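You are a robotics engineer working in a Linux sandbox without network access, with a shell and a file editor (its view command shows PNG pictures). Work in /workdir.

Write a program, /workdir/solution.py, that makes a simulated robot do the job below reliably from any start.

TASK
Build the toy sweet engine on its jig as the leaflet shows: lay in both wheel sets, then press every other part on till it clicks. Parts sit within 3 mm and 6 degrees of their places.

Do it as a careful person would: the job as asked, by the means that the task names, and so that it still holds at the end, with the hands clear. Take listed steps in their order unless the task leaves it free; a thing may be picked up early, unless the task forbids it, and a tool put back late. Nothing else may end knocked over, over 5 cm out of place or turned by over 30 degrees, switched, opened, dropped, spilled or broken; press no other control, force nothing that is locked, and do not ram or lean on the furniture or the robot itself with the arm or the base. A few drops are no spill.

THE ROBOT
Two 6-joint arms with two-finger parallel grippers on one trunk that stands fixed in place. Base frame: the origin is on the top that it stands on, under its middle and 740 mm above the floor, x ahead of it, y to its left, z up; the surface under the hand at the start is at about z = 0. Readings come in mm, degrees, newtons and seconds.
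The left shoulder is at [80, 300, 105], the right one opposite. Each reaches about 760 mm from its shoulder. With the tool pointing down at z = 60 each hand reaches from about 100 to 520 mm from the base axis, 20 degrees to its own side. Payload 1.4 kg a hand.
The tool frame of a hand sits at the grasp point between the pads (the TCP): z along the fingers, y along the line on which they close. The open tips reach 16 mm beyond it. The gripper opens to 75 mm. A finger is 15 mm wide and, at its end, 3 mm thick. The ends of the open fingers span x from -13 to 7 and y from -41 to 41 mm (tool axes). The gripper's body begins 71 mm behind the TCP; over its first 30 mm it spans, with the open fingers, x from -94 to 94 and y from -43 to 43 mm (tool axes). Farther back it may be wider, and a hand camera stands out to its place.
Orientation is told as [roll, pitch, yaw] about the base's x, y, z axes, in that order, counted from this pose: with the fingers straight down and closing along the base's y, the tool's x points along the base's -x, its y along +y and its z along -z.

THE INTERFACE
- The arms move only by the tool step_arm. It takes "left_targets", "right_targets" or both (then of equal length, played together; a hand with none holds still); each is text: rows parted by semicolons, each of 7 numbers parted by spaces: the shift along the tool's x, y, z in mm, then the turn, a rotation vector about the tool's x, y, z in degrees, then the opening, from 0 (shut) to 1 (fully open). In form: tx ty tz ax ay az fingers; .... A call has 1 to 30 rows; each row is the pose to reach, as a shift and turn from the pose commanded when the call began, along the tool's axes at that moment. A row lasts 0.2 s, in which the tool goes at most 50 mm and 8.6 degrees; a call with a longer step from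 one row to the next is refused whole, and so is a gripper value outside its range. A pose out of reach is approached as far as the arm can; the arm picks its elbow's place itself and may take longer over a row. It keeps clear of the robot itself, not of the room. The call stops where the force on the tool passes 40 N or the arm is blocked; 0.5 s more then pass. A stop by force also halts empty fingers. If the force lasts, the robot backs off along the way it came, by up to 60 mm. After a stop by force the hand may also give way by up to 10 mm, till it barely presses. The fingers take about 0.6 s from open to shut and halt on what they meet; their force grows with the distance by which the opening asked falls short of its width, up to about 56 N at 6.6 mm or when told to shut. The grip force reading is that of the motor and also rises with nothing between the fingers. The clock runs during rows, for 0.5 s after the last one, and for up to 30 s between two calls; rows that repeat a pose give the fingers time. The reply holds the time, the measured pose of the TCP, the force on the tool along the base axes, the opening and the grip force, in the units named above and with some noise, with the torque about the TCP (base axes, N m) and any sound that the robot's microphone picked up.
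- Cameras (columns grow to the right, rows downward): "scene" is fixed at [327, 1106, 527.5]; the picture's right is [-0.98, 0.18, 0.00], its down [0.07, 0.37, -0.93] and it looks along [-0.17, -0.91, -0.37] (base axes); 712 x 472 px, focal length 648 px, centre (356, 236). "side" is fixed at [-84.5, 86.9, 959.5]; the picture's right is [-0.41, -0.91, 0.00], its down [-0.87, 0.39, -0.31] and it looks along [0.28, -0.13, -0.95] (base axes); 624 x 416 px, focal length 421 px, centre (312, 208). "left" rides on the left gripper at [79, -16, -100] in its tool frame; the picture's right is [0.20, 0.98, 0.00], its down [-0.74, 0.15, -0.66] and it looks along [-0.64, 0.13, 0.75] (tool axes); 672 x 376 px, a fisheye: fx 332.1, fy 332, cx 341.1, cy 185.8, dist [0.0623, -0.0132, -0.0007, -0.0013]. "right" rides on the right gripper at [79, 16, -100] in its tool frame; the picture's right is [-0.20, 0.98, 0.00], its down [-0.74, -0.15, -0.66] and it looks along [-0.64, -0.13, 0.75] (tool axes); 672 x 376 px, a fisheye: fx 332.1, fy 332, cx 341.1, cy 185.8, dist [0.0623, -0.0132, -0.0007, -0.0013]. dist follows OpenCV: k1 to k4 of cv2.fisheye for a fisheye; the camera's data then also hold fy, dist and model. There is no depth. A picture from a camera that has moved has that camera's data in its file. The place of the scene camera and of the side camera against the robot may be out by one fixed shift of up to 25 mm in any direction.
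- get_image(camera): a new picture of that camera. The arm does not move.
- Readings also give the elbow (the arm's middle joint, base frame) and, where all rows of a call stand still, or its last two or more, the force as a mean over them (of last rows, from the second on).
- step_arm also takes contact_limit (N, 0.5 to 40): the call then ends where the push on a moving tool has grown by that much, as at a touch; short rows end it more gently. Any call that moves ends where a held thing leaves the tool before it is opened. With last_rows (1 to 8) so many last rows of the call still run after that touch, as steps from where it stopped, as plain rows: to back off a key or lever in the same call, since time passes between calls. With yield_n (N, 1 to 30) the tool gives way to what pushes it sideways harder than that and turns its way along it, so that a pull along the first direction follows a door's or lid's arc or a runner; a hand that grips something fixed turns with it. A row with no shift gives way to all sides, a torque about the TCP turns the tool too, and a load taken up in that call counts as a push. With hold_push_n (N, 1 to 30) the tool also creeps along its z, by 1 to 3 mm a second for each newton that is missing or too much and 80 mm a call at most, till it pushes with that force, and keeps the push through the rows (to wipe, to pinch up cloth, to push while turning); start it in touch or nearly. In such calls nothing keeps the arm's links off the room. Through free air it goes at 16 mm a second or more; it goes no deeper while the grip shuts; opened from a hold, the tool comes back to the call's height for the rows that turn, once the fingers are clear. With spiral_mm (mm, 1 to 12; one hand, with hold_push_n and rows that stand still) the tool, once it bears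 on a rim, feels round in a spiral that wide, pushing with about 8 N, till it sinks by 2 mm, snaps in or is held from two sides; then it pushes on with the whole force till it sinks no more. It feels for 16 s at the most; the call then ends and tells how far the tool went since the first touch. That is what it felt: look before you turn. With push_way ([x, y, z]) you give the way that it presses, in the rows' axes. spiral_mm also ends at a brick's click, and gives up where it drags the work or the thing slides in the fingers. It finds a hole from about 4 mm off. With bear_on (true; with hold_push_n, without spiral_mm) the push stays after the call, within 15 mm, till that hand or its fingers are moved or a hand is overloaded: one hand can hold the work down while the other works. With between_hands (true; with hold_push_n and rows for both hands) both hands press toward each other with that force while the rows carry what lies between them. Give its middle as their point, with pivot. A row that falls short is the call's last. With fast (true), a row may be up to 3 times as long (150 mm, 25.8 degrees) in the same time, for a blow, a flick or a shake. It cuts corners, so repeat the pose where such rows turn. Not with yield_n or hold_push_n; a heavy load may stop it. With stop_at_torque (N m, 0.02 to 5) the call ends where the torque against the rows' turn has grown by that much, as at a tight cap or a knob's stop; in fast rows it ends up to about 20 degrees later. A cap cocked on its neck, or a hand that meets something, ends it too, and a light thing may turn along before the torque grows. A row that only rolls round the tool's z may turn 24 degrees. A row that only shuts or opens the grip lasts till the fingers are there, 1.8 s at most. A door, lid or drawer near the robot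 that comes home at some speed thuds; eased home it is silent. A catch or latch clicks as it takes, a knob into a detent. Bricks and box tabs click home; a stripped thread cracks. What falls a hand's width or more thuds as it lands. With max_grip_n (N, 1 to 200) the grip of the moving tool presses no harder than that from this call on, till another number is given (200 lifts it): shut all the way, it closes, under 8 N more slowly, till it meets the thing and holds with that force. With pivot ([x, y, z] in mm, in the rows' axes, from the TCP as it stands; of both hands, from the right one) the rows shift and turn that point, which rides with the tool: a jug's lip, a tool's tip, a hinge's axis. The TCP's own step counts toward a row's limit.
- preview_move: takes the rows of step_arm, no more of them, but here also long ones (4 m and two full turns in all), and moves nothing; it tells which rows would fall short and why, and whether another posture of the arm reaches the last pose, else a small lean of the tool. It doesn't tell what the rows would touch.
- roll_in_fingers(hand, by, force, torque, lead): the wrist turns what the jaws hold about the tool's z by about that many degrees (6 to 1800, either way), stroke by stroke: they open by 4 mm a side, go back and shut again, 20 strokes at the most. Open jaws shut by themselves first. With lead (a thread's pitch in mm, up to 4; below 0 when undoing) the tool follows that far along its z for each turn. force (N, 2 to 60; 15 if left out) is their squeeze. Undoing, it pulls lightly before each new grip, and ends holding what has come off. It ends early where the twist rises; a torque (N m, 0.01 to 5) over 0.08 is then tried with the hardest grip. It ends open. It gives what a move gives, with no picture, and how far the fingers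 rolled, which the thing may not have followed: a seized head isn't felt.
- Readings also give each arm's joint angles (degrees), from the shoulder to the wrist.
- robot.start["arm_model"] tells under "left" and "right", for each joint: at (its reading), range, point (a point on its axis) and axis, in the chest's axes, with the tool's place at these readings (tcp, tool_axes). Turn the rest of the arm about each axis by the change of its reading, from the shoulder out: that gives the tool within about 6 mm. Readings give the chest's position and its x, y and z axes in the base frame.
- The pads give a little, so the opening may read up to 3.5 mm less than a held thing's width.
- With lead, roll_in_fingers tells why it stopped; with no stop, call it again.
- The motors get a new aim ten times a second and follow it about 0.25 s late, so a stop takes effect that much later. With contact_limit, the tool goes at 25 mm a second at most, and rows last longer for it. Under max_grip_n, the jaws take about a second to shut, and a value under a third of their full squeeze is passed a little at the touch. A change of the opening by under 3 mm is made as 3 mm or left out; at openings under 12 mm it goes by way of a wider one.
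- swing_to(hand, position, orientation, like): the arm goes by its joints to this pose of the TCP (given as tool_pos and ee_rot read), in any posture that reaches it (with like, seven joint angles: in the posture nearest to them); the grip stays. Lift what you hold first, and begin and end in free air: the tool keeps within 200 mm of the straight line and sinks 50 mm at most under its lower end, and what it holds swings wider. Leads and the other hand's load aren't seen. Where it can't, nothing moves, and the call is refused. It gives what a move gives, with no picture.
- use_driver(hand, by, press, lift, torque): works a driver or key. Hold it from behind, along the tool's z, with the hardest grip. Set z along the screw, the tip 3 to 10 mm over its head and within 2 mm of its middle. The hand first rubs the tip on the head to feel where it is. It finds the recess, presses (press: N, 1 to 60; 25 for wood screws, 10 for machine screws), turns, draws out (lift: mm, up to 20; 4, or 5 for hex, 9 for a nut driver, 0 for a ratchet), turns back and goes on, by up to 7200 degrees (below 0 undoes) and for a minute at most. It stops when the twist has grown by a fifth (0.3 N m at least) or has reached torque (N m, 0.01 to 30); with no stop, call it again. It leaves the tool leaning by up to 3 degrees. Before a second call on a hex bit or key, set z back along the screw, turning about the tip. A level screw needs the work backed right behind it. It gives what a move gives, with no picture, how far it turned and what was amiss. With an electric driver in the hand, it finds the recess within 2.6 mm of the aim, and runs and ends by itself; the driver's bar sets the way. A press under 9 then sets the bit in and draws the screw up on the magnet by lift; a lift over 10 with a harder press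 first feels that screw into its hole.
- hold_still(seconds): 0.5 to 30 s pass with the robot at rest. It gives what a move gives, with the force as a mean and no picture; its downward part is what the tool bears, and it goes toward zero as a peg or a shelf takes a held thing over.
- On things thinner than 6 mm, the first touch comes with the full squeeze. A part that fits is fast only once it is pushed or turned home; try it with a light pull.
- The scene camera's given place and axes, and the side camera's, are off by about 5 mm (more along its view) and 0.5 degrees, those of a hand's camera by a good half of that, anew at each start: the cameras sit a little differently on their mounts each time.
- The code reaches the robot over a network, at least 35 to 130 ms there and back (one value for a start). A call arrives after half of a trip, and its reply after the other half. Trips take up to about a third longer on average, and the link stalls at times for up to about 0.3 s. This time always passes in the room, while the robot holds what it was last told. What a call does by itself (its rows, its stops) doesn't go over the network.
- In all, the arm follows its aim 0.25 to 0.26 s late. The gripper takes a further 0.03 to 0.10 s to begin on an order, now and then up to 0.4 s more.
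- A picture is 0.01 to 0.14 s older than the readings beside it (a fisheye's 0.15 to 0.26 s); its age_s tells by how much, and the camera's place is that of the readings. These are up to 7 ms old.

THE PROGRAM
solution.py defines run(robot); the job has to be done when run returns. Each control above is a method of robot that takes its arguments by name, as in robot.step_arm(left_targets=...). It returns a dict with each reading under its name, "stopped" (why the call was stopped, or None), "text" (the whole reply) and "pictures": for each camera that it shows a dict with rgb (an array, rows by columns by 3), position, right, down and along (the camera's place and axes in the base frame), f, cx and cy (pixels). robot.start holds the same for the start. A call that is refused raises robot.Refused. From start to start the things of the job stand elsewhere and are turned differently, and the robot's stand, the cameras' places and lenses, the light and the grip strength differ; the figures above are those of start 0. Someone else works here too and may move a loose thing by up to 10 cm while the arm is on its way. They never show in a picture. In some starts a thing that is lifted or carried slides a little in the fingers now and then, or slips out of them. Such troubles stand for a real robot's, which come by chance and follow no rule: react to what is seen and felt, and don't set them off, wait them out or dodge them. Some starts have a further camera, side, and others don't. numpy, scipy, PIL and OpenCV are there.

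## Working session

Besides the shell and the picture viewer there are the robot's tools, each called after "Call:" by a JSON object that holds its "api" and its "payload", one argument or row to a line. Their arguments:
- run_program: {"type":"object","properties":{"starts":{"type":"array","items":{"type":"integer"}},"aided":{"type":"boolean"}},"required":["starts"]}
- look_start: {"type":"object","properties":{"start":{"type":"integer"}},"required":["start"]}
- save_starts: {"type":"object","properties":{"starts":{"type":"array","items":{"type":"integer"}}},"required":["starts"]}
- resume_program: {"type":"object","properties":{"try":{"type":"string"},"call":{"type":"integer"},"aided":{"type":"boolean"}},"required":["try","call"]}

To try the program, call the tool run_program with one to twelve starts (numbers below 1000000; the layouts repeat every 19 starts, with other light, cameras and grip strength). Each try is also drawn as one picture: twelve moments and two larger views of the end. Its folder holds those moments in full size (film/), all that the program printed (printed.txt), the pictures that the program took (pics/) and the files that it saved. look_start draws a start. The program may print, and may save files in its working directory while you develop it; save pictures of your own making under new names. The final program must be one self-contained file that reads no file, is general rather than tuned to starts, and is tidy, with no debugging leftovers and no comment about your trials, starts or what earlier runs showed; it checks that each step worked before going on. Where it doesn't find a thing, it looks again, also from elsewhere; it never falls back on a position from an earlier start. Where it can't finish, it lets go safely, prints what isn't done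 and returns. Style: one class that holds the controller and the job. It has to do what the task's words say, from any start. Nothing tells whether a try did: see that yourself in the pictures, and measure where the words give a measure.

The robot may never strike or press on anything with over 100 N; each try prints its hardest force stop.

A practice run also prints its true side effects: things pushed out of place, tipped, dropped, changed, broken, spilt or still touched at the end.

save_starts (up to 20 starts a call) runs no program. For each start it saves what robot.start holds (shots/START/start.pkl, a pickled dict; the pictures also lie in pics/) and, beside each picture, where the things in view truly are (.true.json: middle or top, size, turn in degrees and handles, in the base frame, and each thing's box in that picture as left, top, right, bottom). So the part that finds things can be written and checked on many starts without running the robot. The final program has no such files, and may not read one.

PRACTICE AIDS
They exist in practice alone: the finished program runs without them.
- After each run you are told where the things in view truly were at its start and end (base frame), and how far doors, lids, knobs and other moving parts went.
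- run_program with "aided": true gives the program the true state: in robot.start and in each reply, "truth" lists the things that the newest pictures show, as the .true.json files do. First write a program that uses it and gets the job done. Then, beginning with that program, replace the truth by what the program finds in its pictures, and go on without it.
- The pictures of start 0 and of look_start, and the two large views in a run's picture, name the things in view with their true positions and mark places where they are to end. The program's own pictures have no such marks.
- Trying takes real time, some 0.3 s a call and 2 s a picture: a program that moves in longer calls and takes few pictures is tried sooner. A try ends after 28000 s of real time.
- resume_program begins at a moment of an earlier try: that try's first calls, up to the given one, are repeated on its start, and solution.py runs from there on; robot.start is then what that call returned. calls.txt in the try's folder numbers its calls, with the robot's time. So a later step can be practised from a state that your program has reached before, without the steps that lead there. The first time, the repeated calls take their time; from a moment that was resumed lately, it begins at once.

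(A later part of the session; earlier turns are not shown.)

View /workdir/tmp/a.png

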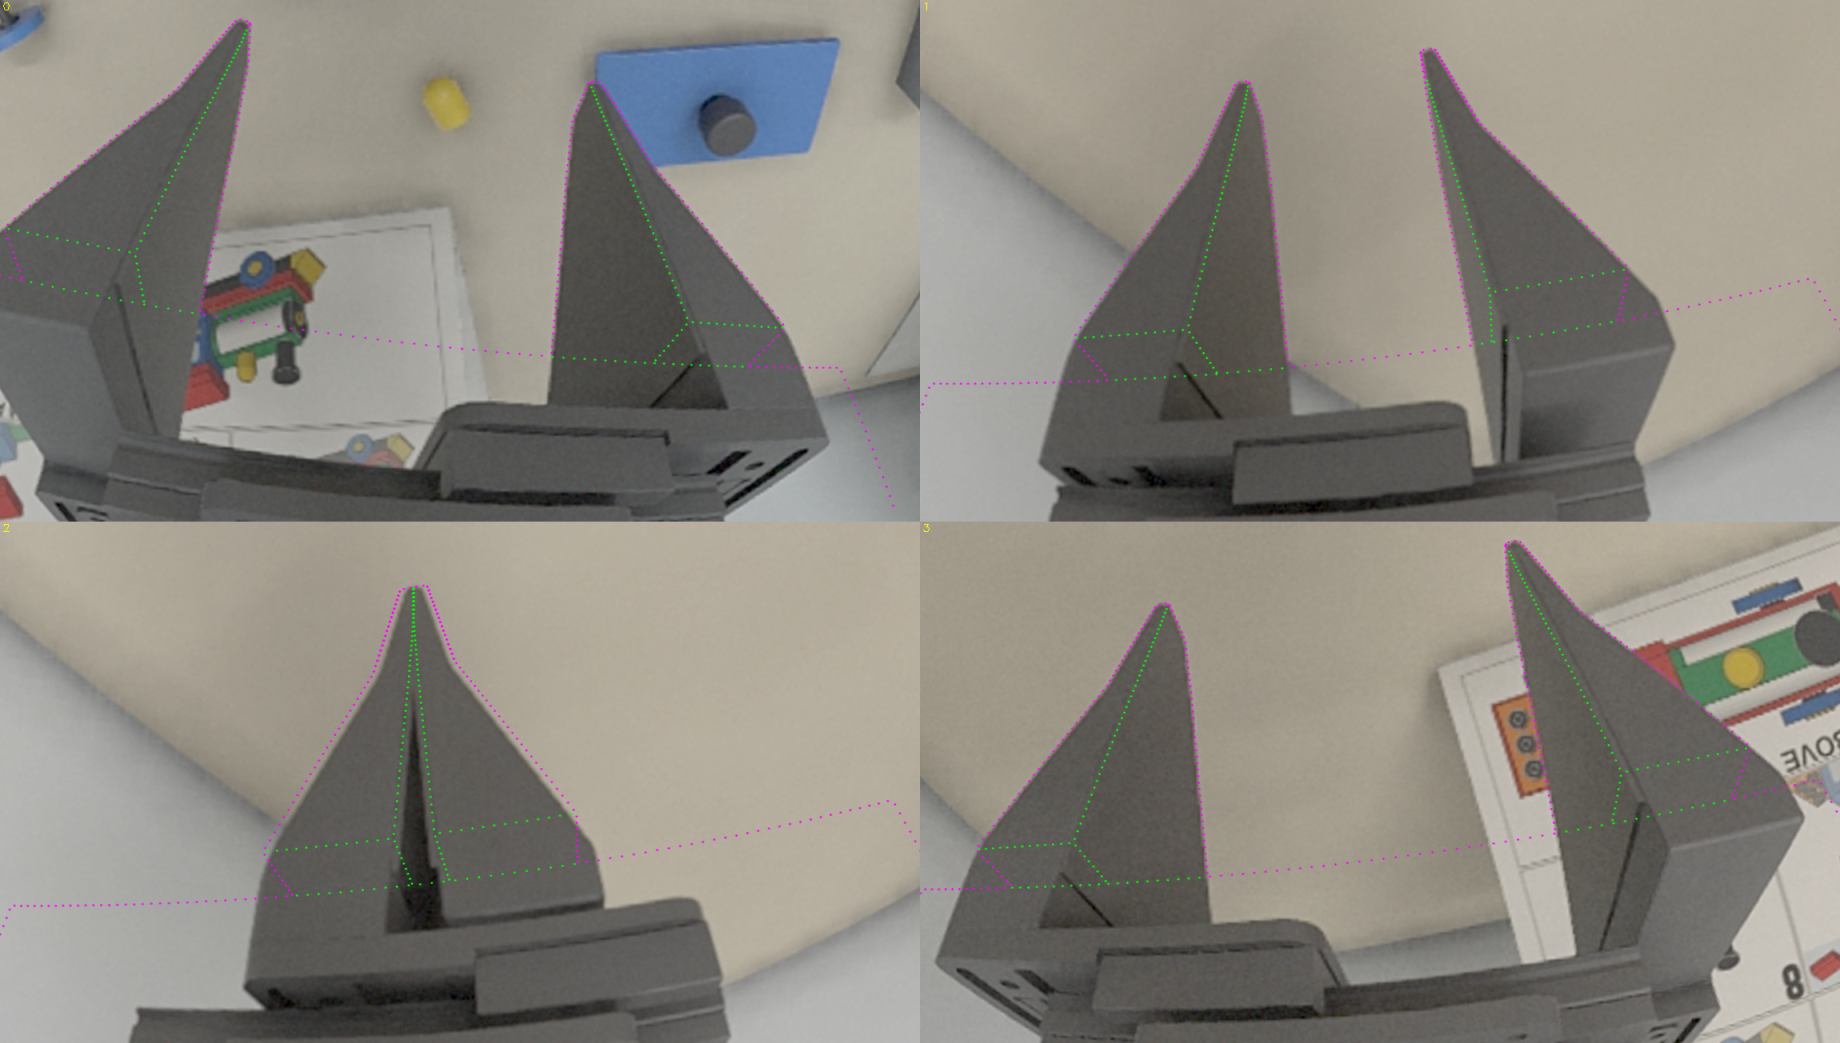

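```bash
cd /workdir && ls -la . tmp runs
```

```text
.:
total 64
drwxr-xr-x  7 agent agent 4096 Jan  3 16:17 .
drwxr-xr-x 22 root  root  4096 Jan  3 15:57 ..
-rw-r--r--  1 agent agent 7636 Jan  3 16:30 geo.py
-rw-r--r--  1 agent agent 4743 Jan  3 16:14 lib0.py
-rw-r--r--  1 agent agent 5083 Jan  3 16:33 models.py
drwxr-xr-x  2 agent agent 4096 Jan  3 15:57 pics
drwxr-xr-x  6 agent agent 4096 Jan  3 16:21 runs
drwxr-xr-x 21 agent agent 4096 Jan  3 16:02 shots
-rw-r--r--  1 agent agent 6661 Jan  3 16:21 solution.py
drwxr-xr-x  3 agent agent 4096 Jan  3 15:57 start0
drwxr-xr-x  2 agent agent 4096 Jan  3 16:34 tmp

runs:
total 24
drwxr-xr-x 6 agent agent 4096 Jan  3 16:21 .
drwxr-xr-x 7 agent agent 4096 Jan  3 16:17 ..
drwxr-xr-x 4 agent agent 4096 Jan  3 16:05 002_start0
drwxr-xr-x 4 agent agent 4096 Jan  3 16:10 003_start9
drwxr-xr-x 4 agent agent 4096 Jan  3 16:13 004_start9
drwxr-xr-x 4 agent agent 4096 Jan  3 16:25 005_start10

tmp:
total 2538876
drwxr-xr-x 2 agent agent      4096 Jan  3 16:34 .
drwxr-xr-x 7 agent agent      4096 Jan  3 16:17 ..
-rw-r--r-- 1 agent agent   1858539 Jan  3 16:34 a.png
-rw-r--r-- 1 agent agent   1509275 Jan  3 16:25 b.png
-rw-r--r-- 1 agent agent      4128 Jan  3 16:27 ba.py
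-rw-r--r-- 1 agent agent 648241184 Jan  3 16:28 ba0.pkl
-rw-r--r-- 1 agent agent 648244168 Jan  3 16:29 ba1.pkl
-rw-r--r-- 1 agent agent 648244168 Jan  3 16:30 ba2.pkl
-rw-r--r-- 1 agent agent      4220 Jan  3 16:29 ba2.py
-rw-r--r-- 1 agent agent 648244721 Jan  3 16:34 ba3.pkl
-rw-r--r-- 1 agent agent   3357597 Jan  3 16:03 c.png
-rw-r--r-- 1 agent agent      7962 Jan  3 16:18 cams.pkl
-rw-r--r-- 1 agent agent      1185 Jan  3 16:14 crops.py
-rw-r--r-- 1 agent agent      2629 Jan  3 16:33 fing.py
-rw-r--r-- 1 agent agent       640 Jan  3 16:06 fitk.py
-rw-r--r-- 1 agent agent      1523 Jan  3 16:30 kin.py
-rw-r--r-- 1 agent agent      2516 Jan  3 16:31 kin2.py
-rw-r--r-- 1 agent agent       797 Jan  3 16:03 mont.py
-rw-r--r-- 1 agent agent       894 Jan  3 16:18 ortho.py
-rw-r--r-- 1 agent agent       560 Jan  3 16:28 show.py
-rw-r--r-- 1 agent agent       644 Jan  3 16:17 t1.py
-rw-r--r-- 1 agent agent      1627 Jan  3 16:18 t2.py
-rw-r--r-- 1 agent agent       643 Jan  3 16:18 t3.py
-rw-r--r-- 1 agent agent       973 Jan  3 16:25 t4.py
```

```bash
cd /workdir && cat lib0.py && cat geo.py
```

```text
import numpy as np, cv2, pickle
from scipy.spatial.transform import Rotation as Rot
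R0=np.diag([-1.,1,-1])
def rx(a): a=np.radians(a);c,s=np.cos(a),np.sin(a);return np.array([[1,0,0],[0,c,-s],[0,s,c]])
def ry(a): a=np.radians(a);c,s=np.cos(a),np.sin(a);return np.array([[c,0,s],[0,1,0],[-s,0,c]])
def rz(a): a=np.radians(a);c,s=np.cos(a),np.sin(a);return np.array([[c,-s,0],[s,c,0],[0,0,1]])
def rpy(r,p,y): return rz(y)@ry(p)@rx(r)@R0
def ypr(yaw,pitch=0,roll=0): return rpy(roll,pitch,yaw)
BASE={'left':np.array([60.,300,105]),'right':np.array([60.,-300,105])}
L1,L2,EL=264.,np.hypot(245,60),np.degrees(np.arctan2(60,245))
def qread(r,h):
    a=r[h+'_joint angles']; s=1 if h=='right' else -1
    return np.array([s*a[0],a[1],a[3],a[4],s*(a[5]-90),s*a[6]])
def lim(h):
    return np.array([[-148,173] if h=='right' else [-173,148],[-88,118],[2,175],[-88,88],[-88,88],[-118,118]],float)
def fk(h,q):
    A=rz(q[0]); up=np.array([0,0,1.])
    j4=np.array([20.,0,0])+L1*ry(q[1])@up+L2*ry(q[1]+q[2]-EL)@up
    P=ry(q[1]+q[2]+q[3]-180); w=j4-74*P@up
    R=A@P@rx(-q[4])@rz(-q[5])@R0
    return BASE[h]+A@w+R@[44,0,166.3],R
def ik(h,p,R,margin=3):
    w=np.array(p,float)-R@[44,0,166.3]-BASE[h]
    q1=np.degrees(np.arctan2(w[1],w[0])); M=rz(-q1)@R@R0
    pit,q5,q6=Rot.from_matrix(M).as_euler('YXZ',degrees=True)
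    r=np.hypot(w[0],w[1])-20+74*np.sin(np.radians(pit)); z=w[2]+74*np.cos(np.radians(pit))
    c=(r*r+z*z-L1*L1-L2*L2)/(2*L1*L2)
    if abs(c)>0.995: return None
    e=np.arccos(c); q2=np.degrees(np.arctan2(r,z)-np.arctan2(L2*np.sin(e),L1+L2*c)); q3=np.degrees(e)+EL
    q=np.array([q1,q2,q3,(pit+180-q2-q3+180)%360-180,-q5,-q6]); L=lim(h)
    return q if np.all(q>L[:,0]+margin) and np.all(q<L[:,1]-margin) else None
class Arm:
    def __init__(s,robot):
        s.robot=robot; s.last=robot.start; s.qc={}; s.open={'left':1.,'right':1.}; s.log=[]; s.verbose=True
        for h in('left','right'): s.qc[h]=qread(s.last,h)
    def meas(s,h): return np.array(s.last[h+'_tool_pos']),rpy(*s.last[h+'_ee_rot'])
    def path(s,h,qs,o=None,**k):
        if o is None:o=s.open[h]
        p0,Ra=fk(h,s.qc[h]); rows=[]
        for q in qs:
            p,R=fk(h,q); rows.append(' '.join('%.3f'%v for v in [*(Ra.T@(p-p0)),*Rot.from_matrix(Ra.T@R).as_rotvec(degrees=True),o]))
        r=s.robot.step_arm(**{h+'_targets':';'.join(rows)},**k)
        s.last=r; s.open[h]=o; s.qc[h]=np.array(qs[-1],float)
        s.short=bool(r['stopped']) or any('reach' in k for k in r)
        if s.short or np.abs(qread(r,h)-qs[-1]).max()>4: s.qc[h]=qread(r,h)
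        s.log.append(('move',h,np.array(qs),{k:v for k,v in r.items() if k!='pictures'}))
        if s.verbose:
            pm,Rm=s.meas(h)
            print(h[0],np.round(p,0),'err',np.round(pm-p,1),'dq',np.round(qread(r,h)-qs[-1],1),'F',r[h+'_force'],'gap',r[h+'_finger_gap'],r['stopped'],r['time_s'],[(k,r[k]) for k in r if 'reach' in k or 'sound' in k])
        return r
    def goq(s,h,q,o=None,step=35,astep=7,hold=0,**k):
        q0=s.qc[h]; q=np.array(q,float); n=1
        while True:
            qs=[q0+(q-q0)*i/n for i in range(n+1)]; P=[fk(h,x) for x in qs]
            if all(np.linalg.norm(a[0]-b[0])<=step and Rot.from_matrix(a[1].T@b[1]).magnitude()<=np.radians(astep) for a,b in zip(P,P[1:])): break
            n+=1
        qs=qs[1:]+[q]*hold
        while qs:
            r=s.path(h,qs[:20],o,**k); qs=qs[20:]
            if s.short: break
        return r
    def preview(s,h,q,n=8):
        p0,Ra=fk(h,s.qc[h]); rows=[]
        for i in range(1,n+1):
            p,R=fk(h,s.qc[h]+(q-s.qc[h])*i/n); rows.append(' '.join('%.3f'%v for v in [*(Ra.T@(p-p0)),*Rot.from_matrix(Ra.T@R).as_rotvec(degrees=True),s.open[h]]))
        return s.robot.preview_move(**{h+'_targets':';'.join(rows)})
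    def go(s,h,p,R,o=None,**k):
        q=ik(h,p,R)
        if q is None: print('unreachable',h,p); return None
        return s.goq(h,q,o,**k)
    def pic(s,c,tag=''):
        r=s.robot.get_image(camera=c); 
        s.log.append(('pic',tag,c,r,{k:v for k,v in s.last.items() if k!='pictures'})); return r
    def save(s): pickle.dump(s.log,open('log.pkl','wb'))
CAM={'left':np.array([79.,-16,-100]),'right':np.array([79.,16,-100])}
def lookpose(h,target,yaw,pitch,zt,ang=24):
    R=ypr(yaw,pitch); d=R@np.array([-np.sin(np.radians(ang)),-CAM[h][1]/200,np.cos(np.radians(ang))])
    c=R@CAM[h]; t=(target[2]-zt-c[2])/d[2]
    return np.array(target)-t*d-c,R
def project(pic,P):
    X=(np.asarray(P,float)-pic['position'])@np.array([pic['right'],pic['down'],pic['along']]).T
    r=np.hypot(X[...,0],X[...,1])+1e-9; t=np.arctan2(r,X[...,2]); k=pic['dist']
    d=t*(1+k[0]*t**2+k[1]*t**4+k[2]*t**6+k[3]*t**8)/r
    return np.stack([pic['cx']+pic['f']*d*X[...,0],pic['cy']+pic['fy']*d*X[...,1]],-1)
import numpy as np, cv2
from types import SimpleNamespace as NS
from scipy.spatial import ConvexHull
from scipy.spatial.transform import Rotation as Rot
from lib0 import rx,ry,rz
def pose(R=None,p=(0,0,0)):
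    T=np.eye(4); T[:3,3]=p
    if R is not None: T[:3,:3]=R
    return T
def inv(T): return pose(T[:3,:3].T,-T[:3,:3].T@T[:3,3])
def move(T,P): return P@T[:3,:3].T+T[:3,3]
def twist(x): return pose(Rot.from_rotvec(x[3:],degrees=True).as_matrix(),x[:3])
def untwist(T): return np.r_[T[:3,3],Rot.from_matrix(T[:3,:3]).as_rotvec(degrees=True)]
TABLE,GREY,BLACK,RED,ORANGE,YELLOW,GREEN,BLUE,WHITE,OTHER,HRED,HORANGE,HGREEN,HBLUE=range(14)
def box(c,x0,x1,y0,y1,z0,z1): return c,np.array([[x,y,z] for x in(x0,x1) for y in(y0,y1) for z in(z0,z1)],float)
def prism(c,axis,a0,a1,prof): return c,np.array([np.insert(np.array(p,float),axis,a) for p in prof for a in(a0,a1)])
def lathe(c,axis,u,v,prof,n=24):
    t=np.arange(n)*2*np.pi/n; k=2/(1+np.cos(np.pi/n))
    return c,np.vstack([np.insert(np.c_[u+r*k*np.cos(t),v+r*k*np.sin(t)],axis,a,axis=1) for a,r in prof])
def build(solids,step=1.5):
    planes=[];first=[];E=[];nv=0
    for k,(c,V) in enumerate(solids):
        H=ConvexHull(V); eq=H.equations
        first.append(sum(map(len,planes))); planes.append(eq[np.unique(eq.round(4),axis=0,return_index=True)[1]])
        for i,nb in enumerate(H.neighbors):
            for m,j in enumerate(nb):
                d=eq[i,:3]@eq[j,:3]
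                if j<i or d>0.9999: continue
                ab=np.delete(H.simplices[i],m); a,b=V[ab]; L=np.linalg.norm(b-a)
                if L<0.3: continue
                n=max(1,int(round(L/step)))
                for f in (np.arange(n)+.5)/n: E.append([*(a+f*(b-a)),*((b-a)/L),*eq[i,:3],*eq[j,:3],d<0.88,k,L/n,*(ab+nv),f])
        nv+=len(V)
    E=np.array(E)
    M=NS(planes=np.vstack(planes),first=np.array(first),colour=np.array([c for c,_ in solids]),verts=np.vstack([V for _,V in solids]))
    ins=np.maximum.reduceat(E[:,:3]@M.planes[:,:3].T+M.planes[:,3],M.first,axis=1)<0.01
    own=E[:,13].astype(int); ins[np.arange(len(E)),own]=False
    E=E[~(ins&(M.colour[None]==M.colour[own][:,None])).any(1)]
    M.p,M.t,M.n1,M.n2,M.sharp,M.solid,M.len=E[:,:3],E[:,3:6],E[:,6:9],E[:,9:12],E[:,12]>0,E[:,13].astype(int),E[:,14]
    M.ab=E[:,15:17].astype(int); M.fr=E[:,17]
    M.last=np.r_[M.first[1:],len(M.planes)]
    M.mid=np.array([(V.min(0)+V.max(0))/2 for _,V in solids]); M.rad=np.array([np.linalg.norm(V-m,axis=1).max() for (_,V),m in zip(solids,M.mid)])
    return M
def cast(M,T,D):
    """rays from the camera along unit D; T = model in camera. returns depth, solid, face"""
    o=inv(T)[:3,3]; D=D@T[:3,:3]; depth=np.full(len(D),np.inf); which=np.full(len(D),-1); face=which.copy()
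    C=M.mid-o; near=(C*C).sum(1)-(D@C.T)**2<M.rad**2
    for k in np.flatnonzero(near.any(0)):
        i=np.flatnonzero(near[:,k]); P=M.planes[M.first[k]:M.last[k]]
        s=D[i]@P[:,:3].T; t=-(P[:,:3]@o+P[:,3])/np.where(s==0,1e-12,s)
        tin=np.where(s<0,t,-np.inf); a=tin.max(1); hit=(a<np.where(s>=0,t,np.inf).min(1))&(a<depth[i])&(a>0)
        depth[i[hit]]=a[hit]; which[i[hit]]=k; face[i[hit]]=M.first[k]+tin[hit].argmax(1)
    return depth,which,face
def proj(K,X):
    r=np.hypot(X[...,0],X[...,1])+1e-9; t=np.arctan2(r,X[...,2]); k=K['dist']; u=t*t
    d=t*(1+u*(k[0]+u*(k[1]+u*(k[2]+u*k[3]))))/r
    return np.stack([K['cx']+K['f']*d*X[...,0],K['cy']+K['fy']*d*X[...,1]],-1)
def rays(K,uv):
    x=(uv[...,0]-K['cx'])/K['f']; y=(uv[...,1]-K['cy'])/K['fy']; d=np.hypot(x,y)+1e-9; t=d; k=K['dist']
    for _ in range(6): u=t*t; t=d/(1+u*(k[0]+u*(k[1]+u*(k[2]+u*k[3]))))
    s=np.sin(t)/d
    return np.stack([x*s,y*s,np.cos(t)],-1)
def campose(pic):
    R=np.array([pic['right'],pic['down'],pic['along']]).T; U,_,V=np.linalg.svd(R)
    return pose(U@V,pic['position'])
def outline(K,M,T,others=(),shape=(376,672)):
    """visible edge samples of model M at T (in camera); others = [(M,T)] that may hide it"""
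    o=inv(T)[:3,3]; v=o-M.p; a=(M.n1*v).sum(1); b=(M.n2*v).sum(1)
    i=np.flatnonzero((a*b<0)|(M.sharp&(a>0)&(b>0))); X=move(T,M.p[i]); uv=proj(K,X)
    ok=(uv>3).all(1)&(uv[:,0]<shape[1]-4)&(uv[:,1]<shape[0]-4)&(X[:,2]>10); i,X,uv=i[ok],X[ok],uv[ok]
    t=proj(K,X+0.1*M.t[i]@T[:3,:3].T)-uv; px=np.linalg.norm(t,axis=1)+1e-9; n=np.c_[t[:,1],-t[:,0]]/px[:,None]
    d=np.linalg.norm(X,axis=1); D=np.vstack([X/d[:,None],rays(K,uv-1.2*n),rays(K,uv+1.2*n)])
    depth=np.full(len(D),np.inf); col=np.full(len(D),TABLE); own=np.full(len(D),-1); fc=own.copy()
    for j,(N,U) in enumerate([(M,T),*others]):
        z,w,f=cast(N,U,D); m=z<depth; depth[m]=z[m]; col[m]=N.colour[w[m]]; own[m]=j; fc[m]=f[m]
    depth,col,own,fc=[x.reshape(3,-1) for x in(depth,col,own,fc)]
    ok=(depth[0]>d-0.35)&~(((own[1:]>0)&(depth[1:]<d-4)).any(0))&((own[1:]==0).any(0))
    return NS(i=i[ok],p=M.p[i[ok]],uv=uv[ok],n=n[ok],a=col[1][ok],b=col[2][ok],w=np.minimum(px*10*M.len[i]/3,1.5)[ok],crease=((own[1]==0)&(own[2]==0))[ok])
def draw(img,K,items,Z=3,gamma=0.7):
    im=cv2.resize((255*(img[:,:,::-1]/255.)**gamma).astype(np.uint8),None,fx=Z,fy=Z,interpolation=cv2.INTER_CUBIC)
    for k,(M,T) in enumerate(items):
        e=outline(K,M,T,[x for j,x in enumerate(items) if j!=k])
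        for (u,v),a,b in zip(e.uv,e.a,e.b): cv2.circle(im,(int((u+.5)*Z*4-2),int((v+.5)*Z*4-2)),3,(255,0,255) if a!=b else (0,255,0),-1,cv2.LINE_AA,2)
    return im
TINT=np.array([[150,140,118],[130,130,128],[38,38,38],[135,38,33],[170,95,38],[165,142,35],[38,95,48],[35,68,125],[170,180,180],[90,75,75],[40,8,8],[55,22,8],[12,32,15],[8,18,40]],float)
def feat(rgb,table):
    f=np.log(np.asarray(rgb,np.float32)+12)-np.log(np.float32(table)+12)
    return np.stack([f.mean(-1),2*(f[...,0]-f[...,1]),2*(f[...,2]-(f[...,0]+f[...,1])/2)],-1)
PAL=feat(TINT,TINT[0])
def view(pic):
    rgb=pic['rgb']; s=cv2.blur(rgb,(5,5))[:200:4,::4].reshape(-1,3).astype(float); s=s[(s.min(1)>55)&(s[:,0]>s[:,2]*1.05)&(s[:,0]<s[:,2]*1.7)]
    t=np.median(s,0)
    return NS(K=pic,rgb=rgb.astype(np.float32),table=t,f=feat(cv2.GaussianBlur(rgb.astype(np.float32),(0,0),0.7),t),T=campose(pic))
GAM=2.2
def profile(img,e,s):
    t=e.n[:,::-1]*[-1,1]; out=0
    for k in(-1,0,1):
        P=(e.uv[:,None]+k*t[:,None]+s[None,:,None]*e.n[:,None]).astype(np.float32)
        out=out+cv2.remap(img,P[...,0],P[...,1],cv2.INTER_CUBIC,borderMode=cv2.BORDER_REPLICATE)
    return out/3
def edges(V,e,reach):
    s=np.arange(-reach-2.5,reach+2.6,0.5); F=profile(V.f,e,s); I=profile((V.rgb/140)**GAM*np.float32(140/GAM),e,s)
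    g=F[:,6:]-F[:,:-6]; G=np.linalg.norm(I[:,4:-2]-I[:,2:-4],axis=2); s=s[3:-3]
    d=PAL[e.b]-PAL[e.a]; dn=np.linalg.norm(d,axis=1); same=dn==0
    sc=np.einsum('nsk,nk->ns',g,d/np.maximum(dn,.1)[:,None]**2)
    miss=np.minimum(((F[:,:-6,1:]-PAL[e.a][:,None,1:])**2).sum(2),((F[:,6:,1:]-PAL[e.b][:,None,1:])**2).sum(2))
    sc=np.clip(sc,0,1.0)+0.1*np.clip(sc,0,2); sc=sc/(1+miss/0.6**2)
    sc[same]=np.clip(np.abs(g[same,:,0])/0.25,0,1.5)/(1+miss[same]/0.6**2)
    n=np.arange(len(sc)); j=(sc*np.exp(-0.5*(s/(reach*1.2))**2))[:,2:-2].argmax(1)+2; q=sc[n,j]
    w=np.clip(j[:,None]+np.arange(-3,4),1,len(s)-2); j=w[n,G[n[:,None],w].argmax(1)]
    a,b,c=G[n,j-1],G[n,j],G[n,j+1]; peak=(b>=a)&(b>=c)
    off=s[j]+0.25*(a-c)/np.minimum(a-2*b+c,-1e-3)*peak
    return off,np.clip((q-0.25)/0.35,0,1)*np.where(peak,1,0.2)*np.clip(b/12/((I[n,j+3].mean(1).clip(1)*GAM/140)**(1-1/GAM)),0,1)**2
def jac(K,T,e):
    """d(normal offset)/d(twist about camera axes at the camera origin)"""
    X=move(T,e.p); g=np.stack([((proj(K,X+0.01*a)-proj(K,X))*e.n).sum(1)/0.01 for a in np.eye(3)],1)
    return np.c_[g,np.cross(X,g)*np.pi/180]
```

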